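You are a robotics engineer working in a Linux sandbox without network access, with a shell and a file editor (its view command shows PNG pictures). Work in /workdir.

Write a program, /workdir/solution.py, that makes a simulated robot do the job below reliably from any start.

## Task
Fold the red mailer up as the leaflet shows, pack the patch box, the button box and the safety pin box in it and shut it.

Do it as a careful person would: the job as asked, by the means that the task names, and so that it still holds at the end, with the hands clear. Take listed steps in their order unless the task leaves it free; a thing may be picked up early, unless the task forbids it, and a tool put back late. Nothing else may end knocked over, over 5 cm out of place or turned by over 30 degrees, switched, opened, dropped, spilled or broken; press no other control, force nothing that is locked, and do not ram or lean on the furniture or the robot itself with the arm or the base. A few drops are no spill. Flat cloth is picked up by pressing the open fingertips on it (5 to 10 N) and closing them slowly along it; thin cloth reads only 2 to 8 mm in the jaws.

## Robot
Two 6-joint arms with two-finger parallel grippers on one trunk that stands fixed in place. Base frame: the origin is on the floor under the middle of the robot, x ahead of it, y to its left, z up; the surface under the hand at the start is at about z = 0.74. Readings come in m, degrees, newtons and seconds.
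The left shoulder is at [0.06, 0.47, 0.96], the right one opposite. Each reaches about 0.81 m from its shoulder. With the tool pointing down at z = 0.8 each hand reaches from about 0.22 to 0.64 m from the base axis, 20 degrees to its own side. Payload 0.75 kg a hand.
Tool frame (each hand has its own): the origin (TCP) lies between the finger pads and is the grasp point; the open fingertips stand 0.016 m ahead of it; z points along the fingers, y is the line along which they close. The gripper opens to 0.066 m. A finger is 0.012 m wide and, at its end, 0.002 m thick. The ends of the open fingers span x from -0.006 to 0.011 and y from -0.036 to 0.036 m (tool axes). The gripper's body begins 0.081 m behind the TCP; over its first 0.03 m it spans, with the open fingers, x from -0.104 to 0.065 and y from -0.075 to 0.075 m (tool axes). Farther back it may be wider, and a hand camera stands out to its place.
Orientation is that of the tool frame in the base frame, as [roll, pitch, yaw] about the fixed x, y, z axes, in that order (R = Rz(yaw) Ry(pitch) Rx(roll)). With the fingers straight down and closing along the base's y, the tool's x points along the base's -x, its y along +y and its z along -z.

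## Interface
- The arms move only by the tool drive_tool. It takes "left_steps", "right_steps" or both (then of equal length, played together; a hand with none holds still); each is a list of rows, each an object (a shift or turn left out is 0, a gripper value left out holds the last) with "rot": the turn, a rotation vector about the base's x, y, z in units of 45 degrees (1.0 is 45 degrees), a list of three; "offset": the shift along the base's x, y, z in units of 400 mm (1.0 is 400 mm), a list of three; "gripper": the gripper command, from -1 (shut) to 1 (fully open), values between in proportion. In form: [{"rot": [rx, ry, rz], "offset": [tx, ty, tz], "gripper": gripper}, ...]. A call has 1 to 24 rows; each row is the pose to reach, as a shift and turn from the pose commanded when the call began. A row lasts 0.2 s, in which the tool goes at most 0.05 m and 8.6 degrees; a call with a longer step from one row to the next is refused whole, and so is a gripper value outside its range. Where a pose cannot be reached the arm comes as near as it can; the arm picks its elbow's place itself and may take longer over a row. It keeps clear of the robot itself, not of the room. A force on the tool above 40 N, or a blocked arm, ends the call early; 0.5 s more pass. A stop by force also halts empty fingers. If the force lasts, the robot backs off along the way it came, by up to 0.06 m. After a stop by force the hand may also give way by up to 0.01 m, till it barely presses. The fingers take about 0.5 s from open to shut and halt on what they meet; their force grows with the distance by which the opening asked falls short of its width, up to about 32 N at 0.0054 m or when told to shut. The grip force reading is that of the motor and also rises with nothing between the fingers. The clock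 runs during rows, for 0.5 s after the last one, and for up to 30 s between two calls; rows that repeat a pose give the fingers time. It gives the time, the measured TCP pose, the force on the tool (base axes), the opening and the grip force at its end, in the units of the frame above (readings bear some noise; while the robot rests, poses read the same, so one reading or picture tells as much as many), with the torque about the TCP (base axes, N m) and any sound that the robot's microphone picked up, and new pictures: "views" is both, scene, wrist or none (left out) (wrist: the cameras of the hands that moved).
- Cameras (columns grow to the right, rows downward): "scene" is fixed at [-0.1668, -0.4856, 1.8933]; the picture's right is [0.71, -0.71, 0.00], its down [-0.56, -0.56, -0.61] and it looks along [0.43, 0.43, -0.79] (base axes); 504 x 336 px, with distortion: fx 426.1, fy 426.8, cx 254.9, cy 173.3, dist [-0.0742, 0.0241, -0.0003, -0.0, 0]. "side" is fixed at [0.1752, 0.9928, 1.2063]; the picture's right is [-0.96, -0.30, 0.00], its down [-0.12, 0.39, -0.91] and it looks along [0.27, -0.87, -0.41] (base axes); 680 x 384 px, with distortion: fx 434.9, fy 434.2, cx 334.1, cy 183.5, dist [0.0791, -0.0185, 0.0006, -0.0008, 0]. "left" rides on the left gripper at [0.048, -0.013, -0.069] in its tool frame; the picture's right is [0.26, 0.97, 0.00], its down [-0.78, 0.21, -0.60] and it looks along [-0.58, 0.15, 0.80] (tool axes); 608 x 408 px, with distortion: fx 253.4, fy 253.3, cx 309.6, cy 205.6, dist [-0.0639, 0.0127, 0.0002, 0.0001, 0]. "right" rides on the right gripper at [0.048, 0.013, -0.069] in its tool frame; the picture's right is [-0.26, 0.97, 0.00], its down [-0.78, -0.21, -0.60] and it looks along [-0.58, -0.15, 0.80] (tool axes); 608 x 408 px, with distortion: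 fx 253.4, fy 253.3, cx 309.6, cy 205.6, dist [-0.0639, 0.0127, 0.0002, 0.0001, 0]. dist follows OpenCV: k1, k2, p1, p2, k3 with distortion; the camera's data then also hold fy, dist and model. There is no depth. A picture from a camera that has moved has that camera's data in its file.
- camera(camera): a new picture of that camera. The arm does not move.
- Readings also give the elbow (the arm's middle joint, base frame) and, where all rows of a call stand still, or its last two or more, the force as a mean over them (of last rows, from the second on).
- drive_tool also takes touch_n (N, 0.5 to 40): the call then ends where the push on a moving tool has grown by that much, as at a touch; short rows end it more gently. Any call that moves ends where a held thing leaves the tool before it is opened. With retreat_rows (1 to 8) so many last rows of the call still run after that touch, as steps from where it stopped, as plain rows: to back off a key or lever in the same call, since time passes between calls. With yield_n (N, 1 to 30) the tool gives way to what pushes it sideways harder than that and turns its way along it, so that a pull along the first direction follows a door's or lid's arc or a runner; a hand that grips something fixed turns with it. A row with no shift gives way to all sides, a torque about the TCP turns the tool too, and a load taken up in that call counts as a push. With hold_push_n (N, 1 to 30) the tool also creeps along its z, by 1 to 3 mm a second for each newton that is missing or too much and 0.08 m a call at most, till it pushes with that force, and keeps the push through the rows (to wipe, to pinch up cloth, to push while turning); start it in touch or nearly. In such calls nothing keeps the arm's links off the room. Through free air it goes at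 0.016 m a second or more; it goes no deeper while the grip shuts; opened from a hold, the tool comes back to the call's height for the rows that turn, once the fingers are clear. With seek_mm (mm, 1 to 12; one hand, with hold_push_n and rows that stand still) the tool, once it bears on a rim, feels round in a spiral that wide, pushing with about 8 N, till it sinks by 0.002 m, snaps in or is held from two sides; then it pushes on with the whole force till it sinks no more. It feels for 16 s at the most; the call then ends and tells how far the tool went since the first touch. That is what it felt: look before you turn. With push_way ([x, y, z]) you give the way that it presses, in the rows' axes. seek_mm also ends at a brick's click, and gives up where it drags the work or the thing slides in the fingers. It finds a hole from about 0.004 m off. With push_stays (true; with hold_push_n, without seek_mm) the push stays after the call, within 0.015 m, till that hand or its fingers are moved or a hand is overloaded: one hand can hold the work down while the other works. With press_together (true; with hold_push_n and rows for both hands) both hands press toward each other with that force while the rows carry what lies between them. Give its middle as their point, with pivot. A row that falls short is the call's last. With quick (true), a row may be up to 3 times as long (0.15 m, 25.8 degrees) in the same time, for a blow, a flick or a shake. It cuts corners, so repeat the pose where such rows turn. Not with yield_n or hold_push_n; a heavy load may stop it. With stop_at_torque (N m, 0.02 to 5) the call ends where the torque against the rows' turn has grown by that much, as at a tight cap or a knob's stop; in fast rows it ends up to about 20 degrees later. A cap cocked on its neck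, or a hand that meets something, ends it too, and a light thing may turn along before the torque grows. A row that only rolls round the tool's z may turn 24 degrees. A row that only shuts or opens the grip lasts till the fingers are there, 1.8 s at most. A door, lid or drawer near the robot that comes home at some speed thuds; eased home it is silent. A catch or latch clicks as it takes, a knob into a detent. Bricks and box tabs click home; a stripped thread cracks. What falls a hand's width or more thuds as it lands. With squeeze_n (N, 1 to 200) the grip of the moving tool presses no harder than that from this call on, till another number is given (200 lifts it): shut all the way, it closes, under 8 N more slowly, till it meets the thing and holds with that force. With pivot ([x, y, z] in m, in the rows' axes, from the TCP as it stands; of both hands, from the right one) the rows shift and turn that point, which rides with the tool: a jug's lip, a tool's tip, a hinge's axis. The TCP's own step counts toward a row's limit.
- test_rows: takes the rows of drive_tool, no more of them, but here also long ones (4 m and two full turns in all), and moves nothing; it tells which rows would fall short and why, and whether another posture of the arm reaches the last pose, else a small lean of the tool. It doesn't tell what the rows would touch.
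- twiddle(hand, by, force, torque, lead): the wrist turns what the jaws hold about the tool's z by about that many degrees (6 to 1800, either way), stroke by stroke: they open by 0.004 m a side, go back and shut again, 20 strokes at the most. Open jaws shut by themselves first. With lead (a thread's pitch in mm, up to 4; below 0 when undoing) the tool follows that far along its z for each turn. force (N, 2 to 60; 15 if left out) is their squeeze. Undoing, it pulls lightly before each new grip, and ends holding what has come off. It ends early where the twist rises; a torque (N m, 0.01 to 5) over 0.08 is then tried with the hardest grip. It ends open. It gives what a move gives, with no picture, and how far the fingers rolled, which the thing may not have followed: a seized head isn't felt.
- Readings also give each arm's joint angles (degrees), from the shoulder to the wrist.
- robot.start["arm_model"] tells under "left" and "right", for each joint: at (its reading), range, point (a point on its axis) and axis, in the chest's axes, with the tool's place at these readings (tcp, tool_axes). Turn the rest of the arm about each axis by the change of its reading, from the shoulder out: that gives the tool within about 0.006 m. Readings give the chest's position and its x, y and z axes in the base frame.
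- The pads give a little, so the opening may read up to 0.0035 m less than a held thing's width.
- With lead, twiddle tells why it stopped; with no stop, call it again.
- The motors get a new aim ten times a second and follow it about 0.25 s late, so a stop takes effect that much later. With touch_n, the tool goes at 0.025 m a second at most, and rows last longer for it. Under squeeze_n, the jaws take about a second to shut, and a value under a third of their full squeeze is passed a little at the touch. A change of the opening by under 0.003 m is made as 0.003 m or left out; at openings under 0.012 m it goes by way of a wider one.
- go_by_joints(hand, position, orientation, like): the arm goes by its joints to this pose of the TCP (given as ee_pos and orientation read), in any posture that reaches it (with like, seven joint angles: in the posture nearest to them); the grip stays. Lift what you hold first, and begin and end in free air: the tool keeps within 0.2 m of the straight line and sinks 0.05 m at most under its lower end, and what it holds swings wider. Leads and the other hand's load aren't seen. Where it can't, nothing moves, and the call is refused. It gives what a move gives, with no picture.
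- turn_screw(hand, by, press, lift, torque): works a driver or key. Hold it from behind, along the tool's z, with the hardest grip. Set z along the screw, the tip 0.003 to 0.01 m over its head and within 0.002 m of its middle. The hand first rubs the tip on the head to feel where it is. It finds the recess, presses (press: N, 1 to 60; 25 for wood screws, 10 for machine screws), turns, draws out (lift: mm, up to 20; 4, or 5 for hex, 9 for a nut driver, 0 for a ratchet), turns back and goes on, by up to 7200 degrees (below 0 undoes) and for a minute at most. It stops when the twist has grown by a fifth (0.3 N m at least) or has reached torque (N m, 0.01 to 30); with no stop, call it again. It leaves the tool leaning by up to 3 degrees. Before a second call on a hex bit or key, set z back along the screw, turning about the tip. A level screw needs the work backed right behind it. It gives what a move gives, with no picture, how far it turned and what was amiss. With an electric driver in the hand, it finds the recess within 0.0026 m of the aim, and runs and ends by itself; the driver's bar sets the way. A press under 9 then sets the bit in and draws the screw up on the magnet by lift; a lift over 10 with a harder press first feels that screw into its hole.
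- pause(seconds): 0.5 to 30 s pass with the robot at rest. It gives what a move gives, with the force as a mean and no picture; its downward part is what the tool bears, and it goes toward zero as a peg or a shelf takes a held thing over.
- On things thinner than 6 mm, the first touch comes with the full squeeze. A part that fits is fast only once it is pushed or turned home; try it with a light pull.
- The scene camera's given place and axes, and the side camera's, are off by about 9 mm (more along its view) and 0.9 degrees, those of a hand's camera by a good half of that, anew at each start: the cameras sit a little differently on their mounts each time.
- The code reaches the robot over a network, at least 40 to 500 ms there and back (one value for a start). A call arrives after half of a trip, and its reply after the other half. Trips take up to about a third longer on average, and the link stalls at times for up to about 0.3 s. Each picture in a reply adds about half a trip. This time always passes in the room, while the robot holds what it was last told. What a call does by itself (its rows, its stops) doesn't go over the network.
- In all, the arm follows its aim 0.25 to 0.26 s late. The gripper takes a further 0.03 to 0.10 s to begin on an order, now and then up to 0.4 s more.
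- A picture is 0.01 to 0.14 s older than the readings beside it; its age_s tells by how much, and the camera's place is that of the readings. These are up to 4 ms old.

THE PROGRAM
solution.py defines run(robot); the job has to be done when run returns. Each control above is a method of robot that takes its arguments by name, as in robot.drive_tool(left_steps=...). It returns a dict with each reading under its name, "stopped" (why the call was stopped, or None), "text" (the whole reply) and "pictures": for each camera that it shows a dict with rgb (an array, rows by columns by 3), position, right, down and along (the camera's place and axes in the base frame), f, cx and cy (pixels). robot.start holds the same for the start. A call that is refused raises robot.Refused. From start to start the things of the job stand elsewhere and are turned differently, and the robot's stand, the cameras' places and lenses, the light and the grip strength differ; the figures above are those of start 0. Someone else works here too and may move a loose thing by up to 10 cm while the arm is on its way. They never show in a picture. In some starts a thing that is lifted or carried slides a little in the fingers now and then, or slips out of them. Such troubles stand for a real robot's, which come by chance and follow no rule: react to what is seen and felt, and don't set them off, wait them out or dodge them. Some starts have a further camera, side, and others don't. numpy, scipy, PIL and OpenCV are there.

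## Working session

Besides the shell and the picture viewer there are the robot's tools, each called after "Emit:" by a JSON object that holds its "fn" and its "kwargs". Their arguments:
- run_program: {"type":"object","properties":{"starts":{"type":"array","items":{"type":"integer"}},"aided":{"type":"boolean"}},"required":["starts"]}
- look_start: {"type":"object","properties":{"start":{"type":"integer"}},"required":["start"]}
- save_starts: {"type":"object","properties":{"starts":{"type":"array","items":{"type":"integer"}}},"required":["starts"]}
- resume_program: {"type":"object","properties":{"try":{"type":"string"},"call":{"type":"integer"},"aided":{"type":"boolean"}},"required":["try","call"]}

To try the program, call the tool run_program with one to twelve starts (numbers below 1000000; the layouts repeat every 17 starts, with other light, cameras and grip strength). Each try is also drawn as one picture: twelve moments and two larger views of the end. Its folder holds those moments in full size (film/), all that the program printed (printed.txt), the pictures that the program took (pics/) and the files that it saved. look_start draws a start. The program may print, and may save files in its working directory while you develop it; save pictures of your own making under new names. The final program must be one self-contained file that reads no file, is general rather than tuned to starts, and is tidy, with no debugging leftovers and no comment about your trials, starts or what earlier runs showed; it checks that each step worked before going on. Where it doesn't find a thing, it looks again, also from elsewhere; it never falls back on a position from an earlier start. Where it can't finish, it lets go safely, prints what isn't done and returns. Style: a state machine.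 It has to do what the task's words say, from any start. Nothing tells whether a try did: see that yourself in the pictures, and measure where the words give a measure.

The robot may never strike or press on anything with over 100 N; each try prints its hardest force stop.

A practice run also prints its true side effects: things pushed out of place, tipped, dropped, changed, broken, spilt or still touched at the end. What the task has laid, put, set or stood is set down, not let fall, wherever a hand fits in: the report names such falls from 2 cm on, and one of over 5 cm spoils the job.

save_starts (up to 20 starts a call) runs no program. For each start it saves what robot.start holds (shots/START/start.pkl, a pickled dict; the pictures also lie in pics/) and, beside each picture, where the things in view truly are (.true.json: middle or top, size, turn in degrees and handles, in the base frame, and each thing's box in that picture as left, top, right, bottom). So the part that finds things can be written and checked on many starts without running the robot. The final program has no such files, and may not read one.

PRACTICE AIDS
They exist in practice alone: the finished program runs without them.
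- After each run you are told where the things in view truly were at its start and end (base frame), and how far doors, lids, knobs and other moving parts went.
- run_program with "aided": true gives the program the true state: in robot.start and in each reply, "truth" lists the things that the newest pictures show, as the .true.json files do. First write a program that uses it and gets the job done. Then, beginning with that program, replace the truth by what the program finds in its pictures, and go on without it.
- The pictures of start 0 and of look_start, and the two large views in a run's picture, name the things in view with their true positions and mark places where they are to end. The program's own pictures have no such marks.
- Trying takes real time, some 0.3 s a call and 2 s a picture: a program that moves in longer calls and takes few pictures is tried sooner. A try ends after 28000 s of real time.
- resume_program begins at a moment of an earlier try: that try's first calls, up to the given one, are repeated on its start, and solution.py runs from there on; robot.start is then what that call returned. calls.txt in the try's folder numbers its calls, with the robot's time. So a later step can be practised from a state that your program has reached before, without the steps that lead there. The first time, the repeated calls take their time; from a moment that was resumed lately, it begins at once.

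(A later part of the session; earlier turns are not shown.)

```bash
cd /workdir && cat src/d_bench.py src/g_job.py dev2.py
```

```text
MIDDLE = Place(0.38, 0.01, 0)
TRAY = dict(front=88, back=88, lid=-13, lfe=90, lbe=90, rfe=90, rbe=90, lo=90, lt=90, li=90, ro=90, rt=90, ri=90)
UPRIGHT = 87.3
SIGHTS = ((0, 10, 0, 0.3), (-35, 20, -40, 0.24), (35, 20, 40, 0.24), (0, 35, 0, 0.2), (-60, 5, 30, 0.3),
          (60, 5, -30, 0.3), (-20, 25, 70, 0.22), (20, 25, -70, 0.22))


def carried(panel, angles, point, R, *rest):
    """A pose that is given on the flat blank, taken along with this panel."""
    return (on(panel, point, angles), panel_frames(angles)[panel][0] @ R, *rest)


def lower_at(point, R, grip):
    """The pose that puts the lower of the two fingertips at this point."""
    return point + R[:, 1] * np.sign(R[2, 1]) * grip / 2, R, grip


def behind(mm, point, R, *rest):
    """The same pose, drawn back along the fingers."""
    return (point - R[:, 2] * mm, R, *rest)


def pressing(point, R, grip, force):
    """The two poses in which a hand meets something from above and then bears down on it."""
    return [(point, R, grip), (point, R, grip, -EZ * force)]


def on_flat_wall(s, angles):
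    """A hold on an inner side wall of the flat blank. A hold is the way to its place and the moves made there."""
    R = aim(30, 40)
    return [((-10, s * 205, z), R, 66) for z in (70, 15)], pressing((-10, s * 205, 6.2), R, 66, 20)


def on_base(s, angles):
    """A hold on the base, astride a pair of ears."""
    R = aim(0, 0, 180)
    way = [((x, s * y, z), R, 66) for x, y, z in ((-60, 150, 160), (-15, 85, 130), (-15, 85, 12))]
    return way, pressing((-15, s * 85, 3), R, 66, 18)


def on_front_wall(s, angles):
    """A hold that pinches the front wall from above and sets it upright."""
    found, upright = (carried('front', dict(front=a), (-113, s * 60, 1.5), aim(0, 90, -90 * s))
                      for a in (angles['front'], UPRIGHT - 1))
    way = [((-80, s * 150, 160), found[1], 36), behind(60, *found, 36), (*found, 36)]
    return way, [(*found, 0)] * 3 + pressing(*upright, 0, 5)


def on_back_ear(s, angles):
    """A hold on the base, in which the fingers have first pinched the back ear and so drawn the back wall upright."""
    R, spot = aim(0, 12, 180), A([10, s * 95, 5])
    found = spot + EZ * 48 * max(0, cosd(angles['back']) - cosd(UPRIGHT))
    way = [((-60, s * 150, 160), R, 40), ((-12, s * 95, 115), R, 40), (found + [-2, 0, 10], R, 40), (found, R, 40)]
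    return way, [(found, R, 0)] * 3 + pressing(spot, R, 0, 15)


def round_wall(s, angles):
    """A hold that pinches a finished side wall from above."""
    R = aim(0, 0, 180)
    way = [((x, s * y, z), R, 40) for x, y, z in ((-60, 150, 160), (-25, 95, 130), (-25, 95, 50))]
    return way, [((-25, s * 95, 50), R, 0)] * 2 + pressing((-25, s * 95, 50), R, 0, 12)


def on_wall(s, angles):
    """A hold on top of a finished side wall, from outside."""
    R = aim(-90 * s, 62)
    return [((-10, s * y, z), R, 66) for y, z in ((144, 105), (94, 88))], pressing((-10, s * 94, 80.3), R, 66, 12)


class Bench:
    """What is known of the table and the things on it, with the moves and looks that all steps share.

    A pose in the mailer's frame is (point, axes, opening in mm, push in N)."""

    def __init__(self, robot):
        self.rig = Rig(robot)
        self.left, self.right = self.rig.arms
        self.scene = SceneCamera(robot.start)
        self.cartons = make_cartons()
        self.place, self.places = None, []
        self.angles = dict.fromkeys(Mailer.names[1:], 0.0)
        self.free = np.zeros(GRID.shape[:2], bool)
        self.holds = {}

    def world(self, point, R, grip=0, push=(0, 0, 0)):
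        return self.place.at(point), self.place.R @ R, grip / 1000, self.place.R @ A(push, float)

    def go(self, arm, *path, **options):
        self.rig.move(arm, *(self.world(*pose) for pose in path), **options)

    def jump(self, arm, pose, flip=False):
        p, R, *_ = self.world(*pose)
        self.rig.jump(arm, (p, R), flipped(arm.inverse(p - R @ TIP_IN_TOOL, R)) if flip else None)

    def other(self, arm):
        return self.left if arm is self.right else self.right

    def rest(self, arm):
        """Takes the hand up and out of the way."""
        self.rig.jump(arm, (A([0.3, arm.s * 0.4, 1.0]), aim(0, 0)))

    def stand_by(self, arm):
        """Takes the hand to where its camera looks into the mailer from the side."""
        self.jump(arm, ((-30, arm.s * 215, 185), aim(-90 * arm.s, 30)))

    def hold(self, arm, grasp):
        """Has this hand hold the mailer in the given way, and takes the other hand off it."""
        if self.holds.get(arm.side, (None,))[0] is not grasp:
            self.let_go(arm)
            way, contact = ([self.world(*pose) for pose in part] for part in grasp(arm.s, self.angles))
            self.rig.jump(arm, way[0])
            self.rig.move(arm, *way)
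            self.rig.settle(arm)
            self.holds[arm.side] = grasp, [contact[-1][:3], *[(*contact[-1][:2], way[-1][2])] * 2, *way[::-1]]
            self.rig.move(arm, *contact, step=0.005)
        self.let_go(self.other(arm))

    def let_go(self, arm):
        if arm.side in self.holds:
            self.rig.move(arm, *self.holds.pop(arm.side)[1])
            self.stand_by(arm) if self.place.near(MIDDLE, 0.08, 20) else self.rest(arm)

    def back_off(self, arm):
        """Frees a hand from whatever it was doing."""
        self.holds.pop(arm.side, None)
        p, R = arm.tip()
        grip = min(arm.width + 0.014, OPEN)
        self.rig.move(arm, (p, R, grip), (p - R[:, 2] * 0.09, R, grip), step=0.012, squeeze_n=200)
        self.rig.move(arm, (arm.goal[0] + EZ * max(0, 0.9 - arm.goal[0][2]), R, grip))

    def gaze(self, arm, target, swing, tilt, roll, height):
        """A pose within reach from which the hand's camera sees the target, or the table short of it."""
        toward = unit((target - arm.shoulder) * [1, 1, 0])
        R = aim(math.degrees(math.atan2(toward[1], toward[0])) + swing, tilt, roll)
        ray = R @ [-0.22, 0, 0.975]
        p = target + ray * height / ray[2] - R @ [0.044, 0, -0.085]
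        for short in np.arange(0, 0.4, 0.02):
            pose = p - toward * short, R
            if 0.25 < pose[0][0] < 0.54 and arm.reaches([pose]):
                return pose
        return None

    def spot_blank(self):
        """Searches the table for the flat blank, first with the fixed camera and then with the hands'."""
        for eyes in ([self.scene], [self.scene, *self.rig.arms]):
            views = self.rig.look(*eyes)
            self.place = find_blank(views)
            if self.place and fit_blank(views[0], self.place):
                return views[0]
        return None

    def take_sights(self, counts):
        """Looks at the flat blank from many sides, which calibrates arms and cameras and maps the free table."""
        for arm in self.rig.arms:
            self.rest(arm)
        first = self.spot_blank()
        if first is None:
            return False
        eyes, index, looks = (self.scene, *self.rig.arms), len(self.places), [(self.scene, None, first)]
        for arm, count in zip(self.rig.arms, counts):
            for way in SIGHTS[:count]:
                pose = self.gaze(arm, self.place.at(20, arm.s * 50, 0), *way)
                if pose:
                    self.rig.jump(arm, pose)
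                    view, = self.rig.look(arm)
                    looks.append((arm, arm.q, view))
                    arm.find_fingers(view)
            self.rest(arm)
        looks.append((self.scene, None, *self.rig.look(self.scene)))
        places = self.places + [self.place]
        for _ in range(2):
            for eye in eyes:
                eye.sights = [s for s in eye.sights if s[1] < index]
            for eye, q, view in looks:
                view.t, view.R = eye.camera(q)
                sight(eye, q, view, places[index], index)
            places, miss = calibrate(eyes, places)
        for arm in self.rig.arms:
            arm.goal = arm.tip(arm.aim)
        if miss > 2 or len(self.left.sights) < 4:
            return False
        self.place, self.places = places[index], places
        for eye, q, view in looks:
            view.t, view.R = eye.camera(q)
            self.free |= bare_table(view)
        self.free |= under_mailer(self.place.local(CELLS) / 1000, margin=0.008)
        return True

    def survey(self, *arms, **guesses):
        """Measures the mailer's place and creases; guesses: sets of angles to try for creases that were moved."""
        loose = {k: 1.0 if abs(a) < 4 else 3.0 for k, a in self.angles.items()} | dict.fromkeys(guesses, 10.0)
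        starts = [self.angles | dict(zip(guesses, v)) for v in zip(*guesses.values())] or [self.angles]
        views = self.rig.look(self.scene, *arms)
        best = max((fit_mailer(views, self.place, angles, loose) for angles in starts), key=lambda fit: fit['hits'])
        if best['hits'] < 0.3 * best['sought'] or best['vague'] > 0.002:
            best = self.search(views, best, loose)
        self.place = best['place']
        for crease in {'front', 'back', 'lid', 'lfe', 'lbe', 'rfe', 'rbe', *guesses}:
            self.angles[crease] = best['angles'][crease]
        return best

    def search(self, views, best, loose):
        """Looks for a mailer that is not where it was left."""
        for dx, dy in itertools.product(np.arange(-0.09, 0.1, 0.03), repeat=2):
            fit = fit_mailer(views, Place(self.place.x + dx, self.place.y + dy, self.place.yaw), best['angles'],
                             loose, 0.025)
            best = fit if fit['hits'] > 1.2 * best['hits'] else best
        if best['hits'] < 40:
            raise Trouble('the mailer cannot be made out')
        return best

    def pinches(self, arm, low, high):
        """Whether the opening of the hand lies between these millimetres."""
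        return low < arm.width * 1000 < high
class Job(Folds, Boxes):
    """The state machine. A state is a step with the state to go to if it fails; if it works, the next one follows."""

    def __init__(self, robot):
        super().__init__(robot)
        self.station, self.parked, self.carried = None, set(), None

    def states(self):
        L, R = self.left, self.right
        patch, button, pins = self.cartons
        table = [('find the blank', self.take_sights, [(8, 6)], None),
                 ('find the boxes', self.find_boxes, [], None)]
        table += [(f'set the {box.name} aside', self.park, [box], None) for box in (button, patch, pins)]
        table += [('slide the blank', self.bring_to_station, [], None),
                  ('measure the blank', self.take_sights, [(4, 8)], None),
                  ('lift the wing', self.lift_wing, [], None),
                  ('fold the back wall', self.fold_back_wall, [], None),
                  ('lift the front edge', self.lift_front_edge, [], None),
                  ('fold the front wall', self.fold_front_wall, [], None),
                  ('shift the tray', self.shift_tray, [], None)]
        table += [(f'fold the {arm.side} {wall} ear', self.fold_ear, [arm, wall], None)
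                  for arm in (L, R) for wall in ('front', 'back')]
        table += [('lean the lid back', self.lean_lid_back, [R], None),
                  ('right the front wall', self.right_front_wall, [R], None)]
        for arm in (R, L):
            table += [(f'raise the {arm.side} wall', self.raise_side_wall, [arm], None),
                      (f'roll the {arm.side} wall', self.roll_side_wall, [arm], None),
                      (f'lock the {arm.side} wall', self.lock_side_wall, [arm], f'roll the {arm.side} wall')]
        for box in (patch, button, pins):
            table += [(f'pack the {box.name}', self.pack, [box], None),
                      (f'stow the {box.name}', self.stow, [box], None)]
        table += [('fold the tuck flap', self.fold_tuck, [R], None),
                  ('fold the right wing', self.fold_wing, [R], None),
                  ('fold the left wing', self.fold_wing, [L], None),
                  ('shut the lid', self.shut_lid, [L], None)]
        return table

    def bring_to_station(self):
        for _ in range(4):
            self.drag(self.station)
            if self.place.near(self.station, 0.01, 3.5):
                return True
        return False

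    def attempt(self, name, step, arguments):
        try:
            return step(*arguments)
        except Stopped as stop:
            print(f'Stopped while trying to {name}: {stop}')
            self.carried = None
            self.back_off(stop.arm)
            return False

    def work(self, index=0):
        table = self.states()
        names, failures = [state[0] for state in table], collections.Counter()
        try:
            while index < len(table):
                name, step, arguments, fallback = table[index]
                if self.attempt(name, step, arguments):
                    index += 1
                    continue
                failures[name] += 1
                if failures[name] == 4:
                    raise Trouble(f'could not {name}')
                index = names.index(fallback or name)
        except (Trouble, Stopped) as trouble:
            print(f'Gave up: {trouble}. Not done: {", ".join(names[index:])}.')
        self.finish()

    def finish(self):
        for arm in self.rig.arms:
            self.let_go(arm)
        for arm in self.rig.arms:
            self.rest(arm)


def run(robot):
    Job(robot).work()
# appended to the real program in dev builds: logging, truth comparison, checkpoints
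import sys; sys.path.insert(0,'/workdir')
import lab, pickle, time
NAMES={'front':'front wall','back':'back wall','lid':'lid','tuck':'tuck flap'}
for _s,_w in (('l','left'),('r','right')):
    NAMES.update({_s+'fe':_w+' front ear',_s+'be':_w+' back ear',_s+'w':_w+' lid wing',_s+'o':_w+' outer wall',_s+'t':_w+' wall top',_s+'i':_w+' inner wall'})
def exact_place(T):
    m=T['red mailer']; pl=Place(m['centre'][0],m['centre'][1],m['yaw']+90); U=[(0,0)]; V=[m['centre'][:2]]
    for n,u in (('front wall',(-59,0)),('back wall',(59,0)),('left outer wall',(0,98.3)),('right outer wall',(0,-98.3))):
        if n in T: U.append(u); V.append(T[n]['pivot'][:2])
    U=A(U)/1000; V=A(V); f=least_squares(lambda x:np.append((U@rz(x[2])[:2,:2].T+x[:2]-V).ravel(),(x[2]-pl.yaw)*.001),[pl.x,pl.y,pl.yaw]); return Place(*f.x)
class Dev(Job):
    def true(self):
        P=self.rig.robot; return {k:P.ALL[n]['now'] for k,n in NAMES.items() if n in P.ALL}
    def perr(self):
        T=self.rig.robot.ALL
        if 'red mailer' not in T: return '(%.3f %.3f %.0f)'%(self.place.x,self.place.y,self.place.yaw)
        e=exact_place(T); return '(%.3f %.3f %.0f) err %.1f %.1f %.1f'%(e.x,e.y,e.yaw,*e.local(self.place.t)[:2],self.place.yaw-e.yaw)+(' tilt%d'%T['red mailer']['tilt'] if T['red mailer']['tilt'] else '')
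    def survey(self,*arms,**g):
        P=self.rig.robot; before=(self.place,dict(self.angles)); look=self.rig.look; got=[]
        self.rig.look=lambda *e:(got.append(look(*e)),got[-1])[1]
        try: best=super().survey(*arms,**g)
        finally: del self.rig.look
        t=self.true(); ks=[k for k in self.angles if k in g or (k in('front','back','lid') and abs(self.angles[k])>3) or abs(t.get(k,self.angles[k])-self.angles[k])>5]
        print('   [%d] survey %s h%d/%d v%.1f '%(P.n,self.perr(),best['hits'],best['sought'],best['vague']*1000)+' '.join('%s=%.0f%s'%(k,self.angles[k],'/%.0f'%t[k] if k in t else '') for k in ks))
        pickle.dump(dict(n=P.n,views=[dict(v.__dict__,rgb=v.rgb.astype('uint8')) for v in got[0]],place=before[0].__dict__,angles=before[1],guess=g,true=t,T=dict(P.ALL)),open('sv_%04d.pkl'%P.n,'wb'))
        return best
    def pinches(self,arm,a,b):
        ok=super().pinches(arm,a,b); print('   [%d] width %.1f%s'%(self.rig.robot.n,arm.width*1000,'' if ok else ' !!')); return ok
    def take_sights(self,c):
        ok=super().take_sights(c); print('   sights',[len(e.sights) for e in (self.scene,*self.rig.arms)],'fingers',[len(a.finger_fits) for a in self.rig.arms],'miss %.2f'%MISS[-1] if MISS else '',self.place and self.perr(),self.left.offsets,self.right.offsets); return ok
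    def boxes(self):
        T=self.rig.robot.ALL; out=[]
        for b in self.cartons:
            if b.centre is None: continue
            s='%s (%.3f %.3f %.0f)'%(b.name[:3],*b.centre[:2],wrap(b.yaw,180))
            if b.name in T: t=T[b.name]; s+=' err %s'%np.append((b.centre-t['centre'])*1e3,wrap(b.yaw-t['yaw'],180)).round()+(' tilt%d'%t['tilt'] if t.get('tilt') else '')
            out.append(s)
        return '; '.join(out)
    def attempt(self,name,step,args):
        P=self.rig.robot; i=[s[0] for s in self.states()].index(name)
        if STOP and name==STOP: raise Trouble('dev stop')
        print('[%d] t=%.0f #%d %s'%(P.n,P.time,i,name)); lab.save2(self,P.n,i)
        ok=super().attempt(name,step,args)
        if 'box' in name: print('   ',self.boxes())
        if not ok: print('   FAILED',name,' '.join('%s=%.0f'%kv for kv in self.true().items() if abs(kv[1])>3))
        return ok
MISS=[]; _cal=calibrate
def calibrate(*a):
    r=_cal(*a); MISS.append(r[1]); return r
def recal(job):
    if job.places:
        job.places,m=calibrate((job.scene,*job.rig.arms),job.places); print('recal %.2f'%m)
        for a in job.rig.arms: a.goal=a.tip(a.aim)
def body(P):
    PROXY.append(P)
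    if RESUME:
        job,i=lab.load2(*RESUME,P,globals()); job.holds={k:(globals()[v[0]],v[1][-2::-1]) if isinstance(v[0],str) else v for k,v in job.holds.items()}; recal(job); job.work(i if START is None else START)
    else: Dev(P).work()
def run(robot): lab.main(robot,body)
_fit=Carton.fit; PROXY=[]
def _cfit(self,views,centre,yaw,far=0.008,held=False):
    ok=_fit(self,views,centre,yaw,far,held)
    if PROXY:
        P=PROXY[0]; pickle.dump(dict(views=[dict(v.__dict__,rgb=v.rgb.astype('uint8')) for v in views],name=self.name,centre=centre,yaw=yaw,held=held,ok=ok,T=P.ALL.get(self.name)),open('bx_%04d_%s.pkl'%(P.n,self.name[:3]),'wb'))
        if not ok: print('   [%d] no fit %s'%(P.n,self.name))
    return ok
Carton.fit=_cfit
```

```bash
cd /workdir && cat src/e_folds.py
```

```text
class Folds(Bench):
    """The steps that fold the mailer. Each tells whether it has worked."""

    def drag(self, goal):
        """Slides the flat blank to the goal with two fingertips on the root of an ear, where it turns most easily."""
        arm, R, press = self.left, aim(-90, 0), -EZ * 13

        def at(z, push=(0, 0, 0)):
            return (-94, 104, z), R, 60, push

        self.jump(arm, at(100))
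        self.go(arm, at(100))
        self.survey(arm)
        self.go(arm, at(12))
        self.rig.settle(arm)
        self.go(arm, at(3), at(3, press), step=0.005)
        start, path = self.place, []
        pull = 10 * unit(goal.at(at(3)[0]) - start.at(at(3)[0]))
        for share in (0, 0.25, 0.5, 0.75, 1):
            self.place = start.toward(goal, share)
            path.append((*self.world(*at(3))[:3], press + pull))
        self.rig.move(arm, *path, step=0.01, turn=2)
        point, axes, *rest = path[-1]
        for _ in range(2):
            p, turned = arm.tip()
            lag, twist = (point - p) * [1, 1, 0], rotv(axes @ turned.T) * EZ
            self.rig.move(arm, (arm.goal[0] + 0.8 * lag, rotm(0.8 * twist) @ arm.goal[1], *rest), step=0.005, turn=2)
        self.go(arm, at(3, press), at(3), at(12), at(100), ((-30, 0, 170), aim(-goal.yaw, 0), 66))
        self.survey(arm)

    def lever(self, arm, panel, edge, out, roll, lean, angle, press, squeeze, wait):
        """Bends a flat panel up by its edge: one finger stands on the panel while the other squeezes the edge."""
        n = A([cosd(out), sind(out), 0])
        R, z = rot(n, lean) @ aim(out + 180, 1.9, roll), 2.05 + 4.9 * sind(abs(lean))

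        def at(gap, up=0, bend=0, force=0, grip=66):
            return carried(panel, {panel: bend}, A([*edge, z + up]) + n * (gap - 33), R, grip, -EZ * force)

        self.go(arm, at(3, 70))
        self.survey(arm)
        self.go(arm, at(3, 20), at(3, 5), step=0.015)
        self.rig.settle(arm)
        self.go(arm, at(3), at(3, force=press), step=0.005)
        self.go(arm, *[at(0.5, force=press, grip=52)] * 4, squeeze_n=squeeze)
        if self.pinches(arm, 56, 65):
            self.go(arm, *(at(0.5, 0, angle * share, press, 52) for share in (1 / 3, 2 / 3, 1)), turn=3)
            self.rig.wait(wait)
            worked, half = self.pinches(arm, 56, 65), angle / 2
            self.go(arm, at(0.5, 0, half, press / 2, 52))
        else:
            worked, half = False, 0
        self.go(arm, at(3, 0, half, 2), at(3, 4, half), at(3, 30, half))
        self.go(arm, at(3, 70), squeeze_n=200)
        return worked

    def lift_wing(self):
        """Bends the lid's left wing up, so that it can serve as a handle."""
        self.hold(self.right, on_flat_wall)
        self.jump(self.left, ((190, 120, 110), aim(-90, 0, -90)))
        if not self.lever(self.left, 'lw', (200, 151), 90, -90, -22, 38, 13, 10, 3):
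            return False
        self.angles['lw'] = 17
        return True

    def fold_back_wall(self):
        """Takes the lid by its wing and carries it far over, till the back wall stays upright."""
        arm, now = self.left, self.angles
        self.hold(self.right, on_flat_wall)

        def wing(back, bend, grip=0, off=0, out=0, lid=0):
            return carried('lw', dict(back=back, lid=lid, lw=bend), (195, 122 + out, 1.5 + off), aim(-90, 90, -90), grip)

        def scoop(y, z):
            return lower_at(A([195, y, z]), aim(-90, 60, -90), 66)

        way_out = [((-10, 200, 200), aim(-100, 70, -90), 30), ((-120, 130, 200), aim(-110, 50, -90), 30)]
        if now['back'] < 20:
            self.go(arm, ((-20, 60, 130), aim(-90, 0, -90), 66))
            self.jump(arm, scoop(175, 90), flip=True)
            self.go(arm, scoop(165, 20))
            self.rig.settle(arm)
            self.go(arm, scoop(160, 5), scoop(135, 5), step=0.01)
            self.go(arm, wing(0, 35, 50, 22), wing(0, 35, 12, 3), wing(0, 35), step=0.005)
        else:
            self.jump(arm, way_out[1], flip=True)
            self.go(arm, way_out[0], *(wing(now['back'], 0, grip, out=out, lid=now['lid'])
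                                       for grip, out in ((50, 60), (50, 0), (0, 0), (0, 0))))
        if not self.pinches(arm, 1, 9):
            self.back_off(arm)
            return False
        backs = [a for a in (15, 28, 40, 55, 70, 83, 95, 108, 120, 130, 140, 150, 157, 163) if a > now['back']]
        bends = np.interp(backs, (15, 95, 160), (35, 5, -24))
        self.go(arm, *map(wing, backs, bends), step=0.015)
        self.rig.wait(18)
        self.go(arm, wing(140, -14), wing(120, -5), wing(105, 0), wing(93, 0), step=0.015)
        self.go(arm, wing(93, 0, 40), wing(93, 0, 40, out=60))
        now.update(back=85, lid=5, lw=0, lbe=-8, rbe=-8)
        self.go(arm, *way_out)
        self.jump(arm, ((-130, 100, 200), aim(0, 2, 90)))
        self.survey(arm, back=(85, 70, 100, 55), lid=(5, 5, 5, 5))
        return now['back'] > 77

    def lift_front_edge(self):
        self.hold(self.right, on_flat_wall)
        if not self.lever(self.left, 'front', (-123.5, 0), 180, 90, 0, 34, 12, 12, 7):
            return False
        self.angles['front'] = 14
        return True

    def fold_front_wall(self):
        """Scoops the front wall up and pushes it far over, till it stays upright."""
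        arm, y = self.left, -25
        self.hold(self.right, on_flat_wall)

        def low(x, z, tilt, grip=66):
            return lower_at(A([x, y, z]), aim(0, tilt, 90), grip)

        def pinch(front, grip=0, off=0):
            return carried('front', dict(front=front), (-114, y, 1.5 + off), aim(0, 90, 90), grip)

        def push(front, tilt):
            x, _, z = on('front', (-116, y, -0.5), dict(front=front))
            return low(x, z, tilt, 30)

        if self.angles['front'] < 35:
            self.go(arm, low(-135, 70, 30), low(-142, 25, 50))
            self.rig.settle(arm)
            self.go(arm, low(-138, 5, 52), low(-116, 5, 52), step=0.008)
            self.go(arm, pinch(36, 50, 23), pinch(42, 12, 4), pinch(45), step=0.005)
            if not self.pinches(arm, 1, 12):
                self.back_off(arm)
                return False
            self.go(arm, pinch(58), pinch(72), pinch(85), step=0.008)
        else:
            self.go(arm, low(-125, 110, 25, 30), push(self.angles['front'] - 25, 25), push(85, 25), step=0.015)
        self.go(arm, push(100, 25), push(120, 35), push(140, 35), push(160, 32), step=0.008)
        self.rig.wait(16)
        self.go(arm, push(140, 35), push(115, 35), push(95, 35), push(80, 35), low(-85, 100, 30, 30), step=0.012)
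        self.angles.update(front=87, lfe=-11, rfe=-11)
        self.go(arm, ((-130, 100, 200), aim(0, 2, 90), 36))
        self.survey(arm, front=(87, 72, 102, 55, 14))
        return self.angles['front'] > 77

    def shift_tray(self):
        """Takes the mailer by its front wall to the middle, where both hands reach its sides."""
        arm, R = self.left, aim(0, 0, 90)
        for other in self.rig.arms:
            self.let_go(other)
        self.rest(self.right)

        def at(z, grip=0):
            return (-61, 35, z), R, grip

        self.jump(arm, ((-130, 100, 200), R))
        self.go(arm, at(110, 36), at(55, 36), at(55), at(55), at(59))
        if self.pinches(arm, 1, 6):
            start, path = self.place, []
            turned = Place(MIDDLE.x, start.y - 0.1 * (start.y - MIDDLE.y), 0.15 * start.yaw)
            for self.place in (start.toward(turned, 0.5), turned, turned.toward(MIDDLE, 0.5, 1), MIDDLE):
                path.append(self.world(*at(59)))
            self.rig.move(arm, *path, step=0.012, turn=3)
        self.go(arm, at(55), at(55, 30), at(130, 30), ((-80, 200, 150), R, 30))
        self.stand_by(arm)
        self.survey(arm)
        return self.place.near(MIDDLE, 0.015, 5)

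    def fold_ear(self, arm, wall):
        """Sweeps an ear in with the shut fingers and on beyond square, till it stays in."""
        s, k, ear = arm.s, 1 if wall == 'back' else -1, arm.side[0] + wall[0] + 'e'
        self.hold(self.other(arm), on_base)
        stand = min(self.angles[wall], 88)

        def at(a):
            azimuth = np.interp(a, (0, 90, 155), (-92, -88, -80) if k > 0 else (-87, -88, -96))
            point = on(ear, (k * 73, s * (95 + np.interp(a, (30, 100), (47, 36))), -3), {ear: a, wall: stand})
            early = np.interp(a, (25, 55, 85), (1, 0.3, 0))
            return point + EZ * 5 * early, aim(s * azimuth, 56 - 6 * early, s * 32 * early * (k > 0))

        first = min(self.angles[ear], 85) - 20
        self.jump(arm, behind(70, *at(first)))
        self.go(arm, behind(70, *at(first)), at(first))
        self.go(arm, *(at(a) for a in (0, 25, 55, 85, 115, 140, 157) if a > first), step=0.01)
        self.rig.wait(6)
        self.go(arm, at(135), at(110), at(85), at(72), behind(70, *at(72)), step=0.012)
        self.stand_by(arm)
        self.survey(arm, **{ear: (89, 74, 104, 55, 30, 0)})
        return self.angles[ear] > 82

    def lean_lid_back(self, arm):
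        """Bends the lid back by a wing, so that it stays out of the side walls' way, and sets the back wall upright."""
        s, now = arm.s, self.angles
        self.hold(self.other(arm), on_base)
        R = rz(-15 * s) @ aim(-90 * s, 90, -90 * s)

        def at(back, lid, grip=0, out=0):
            return carried('lid', dict(back=back, lid=lid), (195, s * (122 + out), 1.5), R, grip)

        back, lid = now['back'], now['lid']
        self.jump(arm, at(back, lid, out=90))
        self.go(arm, at(back, lid, 50, 70), at(back, lid, 50), at(back, lid), at(back, lid))
        if self.pinches(arm, 1, 6):
            if lid > -8:
                self.go(arm, at(84, -15), at(88, -30), at(92, -45), step=0.008)
                self.rig.wait(4)
            self.go(arm, at(95, -30), at(98, -22), at(90, -15), step=0.01)
            back, lid = 90, -15
        self.go(arm, at(back, lid, 40), at(back, lid, 40, 90))
        self.stand_by(arm)
        self.survey(arm, back=(84, 76, 76), lid=(-13, -13, 3))
        return now['back'] > 68 and now['lid'] < -7

    def right_front_wall(self, arm):
        """Nudges the front wall upright, where folding its ears has tipped it outward."""
        self.hold(self.other(arm), on_base)

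        def at(x):
            return A([x, arm.s * 89, 48]), aim(-90 * arm.s, 56)

        self.jump(arm, behind(60, *at(-95)))
        self.go(arm, behind(60, *at(-95)), at(-95))
        self.go(arm, at(-62), at(-80), step=0.007)
        self.go(arm, behind(60, *at(-80)))
        self.stand_by(arm)
        self.survey(arm, front=(87, 77))
        return self.angles['front'] > 81

    def hold_for_wall(self, arm):
        """Has the other hand hold its own side: by the wall if that is finished, else by the back ear."""
        other = self.other(arm)
        self.hold(other, round_wall if self.angles[other.side[0] + 'o'] > 80 else on_back_ear)

    @staticmethod
    def jaws(s, point, tilt, grip, end):
        """A pose for work on a side wall; end: +1 puts the upper fingertip at the point, -1 the lower one."""
        across = A([0, -s * cosd(tilt), sind(tilt)])
        return point - end * across * grip / 2, rot(EX, -s * tilt) @ rot(EY, -7) @ aim(-90 * s, 0, -90 * s), grip

    def raise_side_wall(self, arm):
        """Tips the tray till a finger fits under a side wall and carries that upright, so that it stays half raised."""
        s, other, (outer, inner) = arm.s, self.other(arm), (arm.side[0] + k for k in 'oi')
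        for hand in self.rig.arms:
            self.let_go(hand)
        self.survey(arm, other)
        self.hold(other, on_front_wall)
        point, R, _, push = on_front_wall(-s, self.angles)[1][-1]

        def tipped(a):
            turn, edge = rot(EX, s * a), A([0, -s * 100, 0])
            return edge + turn @ (point - edge), turn @ R

        def scoop(y, z, tilt):
            return self.jaws(s, A([-25, s * y, z]), tilt, 66, -1)

        def pinch(a, b, grip=0, off=0, reach=52):
            point = on(inner, (-25, s * (178.2 + reach), 1.5 + off), {outer: a, inner: b})
            return self.jaws(s, point, 90 - a - b, grip, 0)

        self.jump(arm, scoop(275, 60, 45))
        self.go(arm, scoop(265, 20, 52), scoop(262, 7, 54))
        self.rig.settle(arm)
        self.go(other, tipped(0), tipped(7), turn=1)
        self.go(arm, scoop(232, 7, 54), step=0.01)
        self.go(other, tipped(0), (point, R, 0, push), turn=1)
        self.go(arm, pinch(12, 20, 50, 23), pinch(16, 20, 12, 4), pinch(18, 20), pinch(18, 20), step=0.006)
        if not self.pinches(arm, 1, 9):
            self.back_off(arm)
            return False
        self.go(arm, pinch(30, 20), pinch(45, 20), pinch(60, 17), pinch(75, 15), pinch(90, 13), step=0.012)
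        self.rig.wait(3)
        worked = self.pinches(arm, 1, 9)
        self.go(arm, pinch(70, 10), pinch(50, 8), pinch(50, 8, 30), pinch(50, 8, 30, reach=95), step=0.015)
        self.let_go(other)
        self.survey(arm, other, **{outer: (48, 30, 0), inner: (8, 5, 0)})
        return worked

    def roll_side_wall(self, arm):
        """Sweeps the inner wall over the ears and down, squeezes the double wall and slides its tabs to their slots."""
        s, (outer, top, inner) = arm.s, (arm.side[0] + k for k in 'oti')
        self.hold_for_wall(arm)

        def sweep(a, curl, tilt):
            reach = np.interp(curl, (92, 145), (52, 59))
            point = on(inner, (-25, s * (178.2 + reach), -0.5), {outer: a, top: curl / 2, inner: curl / 2})
            gap = np.interp(curl, (120, 160), (103.5, 101)) - s * point[1]
            return self.jaws(s, point, tilt, 66 if curl < 100 else min(66, gap / cosd(tilt)), 1)

        def astride(y, z, grip):
            return self.jaws(s, A([-25, s * y, z]), 0, grip, 0)

        lean, curl = self.angles[outer], self.angles[top] + self.angles[inner]
        if curl < 40:
            stages = (lean - 8, curl, 58), (70, 25, 52), (86, 50, 40), (90, 70, 27), (90, 92, 17)
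        else:
            stages = (lean - 5, curl - 20, 58), (70, curl - 5, 37), (90, min(curl, 99), 17)
        self.jump(arm, behind(40, *sweep(*stages[0])))
        self.go(arm, behind(40, *sweep(*stages[0])))
        self.go(arm, *(sweep(*stage) for stage in (*stages, (90, 120, 14), (90, 145, 9), (90, 160, 3))), step=0.008)
        self.go(arm, astride(92, 18, 14), astride(95, 21, 0), astride(95, 21, 0))
        rolled = self.pinches(arm, 6, 12)
        if rolled:
            self.go(arm, *[astride(95, 21, 0)] * 3, squeeze_n=4)
            if arm.squeeze > 12:
                self.go(arm, *[astride(95, 21, 12)] * 3, *[astride(95, 21, 0)] * 7)
            self.go(arm, astride(95, 14, 0), step=0.003)
            self.go(arm, *[astride(95, 14, 24)] * 2, squeeze_n=200)
        self.go(arm, astride(92, 14 if rolled else 21, 40), astride(92, 120, 40))
        self.survey(arm, **{outer: (90, 50, 50), top: (80, 45, 20), inner: (100, 62, 45)})
        return rolled and self.angles[outer] > 82

    def lock_side_wall(self, arm):
        """Presses on top of the rolled wall till its tabs are home."""
        s, (outer, top, inner) = arm.s, (arm.side[0] + k for k in 'oti')
        self.hold_for_wall(arm)

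        def at(z, force=0):
            return (-25, s * 93, z), aim(0, 0, -90 * s), 0, -EZ * force

        clicks = self.rig.clicks
        self.jump(arm, at(120))
        self.go(arm, at(120), at(84))
        self.rig.settle(arm)
        self.go(arm, at(76), at(75, 22), step=0.004)
        self.go(arm, at(76), at(120), step=0.012)
        self.stand_by(arm)
        self.survey(arm, **{outer: (90, 50), top: (90, 47), inner: (90, 64)})
        return self.angles[outer] > 82 and self.rig.clicks > clicks

    def fold_tuck(self, arm):
        """Takes the tuck flap by its end and bends it till it stays well turned in."""
        s, now = arm.s, self.angles
        self.hold(self.other(arm), on_wall)

        def at(tuck, grip=0, out=0):
            return carried('tuck', now | dict(tuck=tuck), (283, s * (64 + out), 1.5), aim(-90 * s, 90, 90 * s), grip)

        first = now['tuck']
        self.stand_by(arm)
        self.jump(arm, at(first, out=110))
        self.go(arm, at(first, 50, 60), at(first, 50), at(first), at(first))
        if self.pinches(arm, 1, 6):
            self.go(arm, *map(at, np.linspace(first, 112, 7)[1:]), turn=8)
            self.rig.wait(2)
            self.go(arm, at(85), at(60), turn=8)
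            first = 60
        self.go(arm, at(first, 16), at(first, 16, 90))
        self.stand_by(arm)
        self.survey(arm, tuck=(60, 45, 75, 25, 0))
        return now['tuck'] > 45

    def fold_wing(self, arm):
        """Rolls a wing of the lid over with one finger and squeezes it against the other, till it stays square."""
        s, wing, now = arm.s, arm.side[0] + 'w', self.angles
        self.hold(self.other(arm), on_wall)
        R, lid = rz(-15 * s) @ aim(-90 * s, 90, -90 * s), now['lid']

        def at(a, forward=0, margin=66, out=0):
            height = 42 * sind(a) + (1.5 if a > 90 else -4) * abs(cosd(a))
            grip = min(66, height + 1.5 + margin) if a > 90 else 66
            point = 200, s * (87.2 + 42 * cosd(a) + 1.5 * sind(a) + out), 1.5 + height - grip / 2
            return carried('lid', dict(back=now['back'], lid=lid + forward), point, R, grip)

        first = min(now[wing], 85) - 25
        self.jump(arm, at(first, out=90))
        self.go(arm, at(first, out=50), at(first))
        self.go(arm, *(at(*stage) for stage in ((10, 8), (35, 16), (65, 16), (95, 14), (120, 12, 8), (142, 10, 2),
                                                (160, 10, 0)) if stage[0] > first), step=0.01)
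        self.rig.wait(2)
        self.go(arm, at(135, 10, 6), at(110, 10, 10), at(85, 10), at(70, 10), at(70, 10, out=90), step=0.012)
        self.stand_by(arm)
        self.survey(arm, **{wing: (90, 75, 105, 50, 0)})
        return now[wing] > 84

    def shut_lid(self, arm):
        """Brings the lid down with one finger on it and one on the tuck flap, which so goes in behind the front wall."""
        s, now = arm.s, self.angles
        self.hold(self.other(arm), on_wall)

        def astride(lid, tuck, down, back, grip=None, tilt=0, push=(0, 0, 0)):
            angles = dict(back=90, lid=lid, tuck=tuck)
            flap, top = on('tuck', (247 + down, s * 30, -1), angles), on('lid', (247 - back, s * 30, -1), angles)
            if grip is None:
                grip, tilt = np.linalg.norm(top - flap), math.degrees(math.atan2(top[2] - flap[2], top[0] - flap[0]))
            half = A([cosd(tilt), 0, sind(tilt)]) * grip / 2
            return flap + half if down else top - half, rot(EY, -tilt) @ aim(-90 * s, 22), grip, push

        first = astride(now['back'] + now['lid'] - 90, now['tuck'], 38, 0, 66)
        self.go(arm, ((20, s * 190, 270), aim(-90 * s, 35), 66), (first[0] + EZ * 30, *first[1:]))
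        self.go(arm, first, astride(15, 78, 38, 0, 60, 0, (0, 0, -2)),
                *(astride(*stage, push=(ahead, 0, -3)) for *stage, ahead in (
                    (30, 95, 40, 24, 1), (42, 112, 40, 34, 2), (52, 120, 40, 40, 3), (58, 118, 38, 40, 3),
                    (65, 112, 34, 40, 3))), step=0.008)
        self.go(arm, *(astride(lid, 90, 0, 38, 66, tilt, (0, 0, -3)) for lid, tilt in ((66, 22), (75, 12), (84, 5), (91, 0))),
                step=0.006)
        self.rig.wait(8)
        point, R, grip, _ = astride(88, 90, 0, 38, 66)
        self.go(arm, (point, R, grip), (point + EZ * 15, R, grip), step=0.008)
        self.go(arm, (point + EZ * 110, R, grip))
        now.update(back=90, lid=90, tuck=90, lw=90, rw=90)
        self.stand_by(arm)
        self.survey(arm, lid=(90, 80, 65, 45, 25))
        return now['lid'] > 86
```

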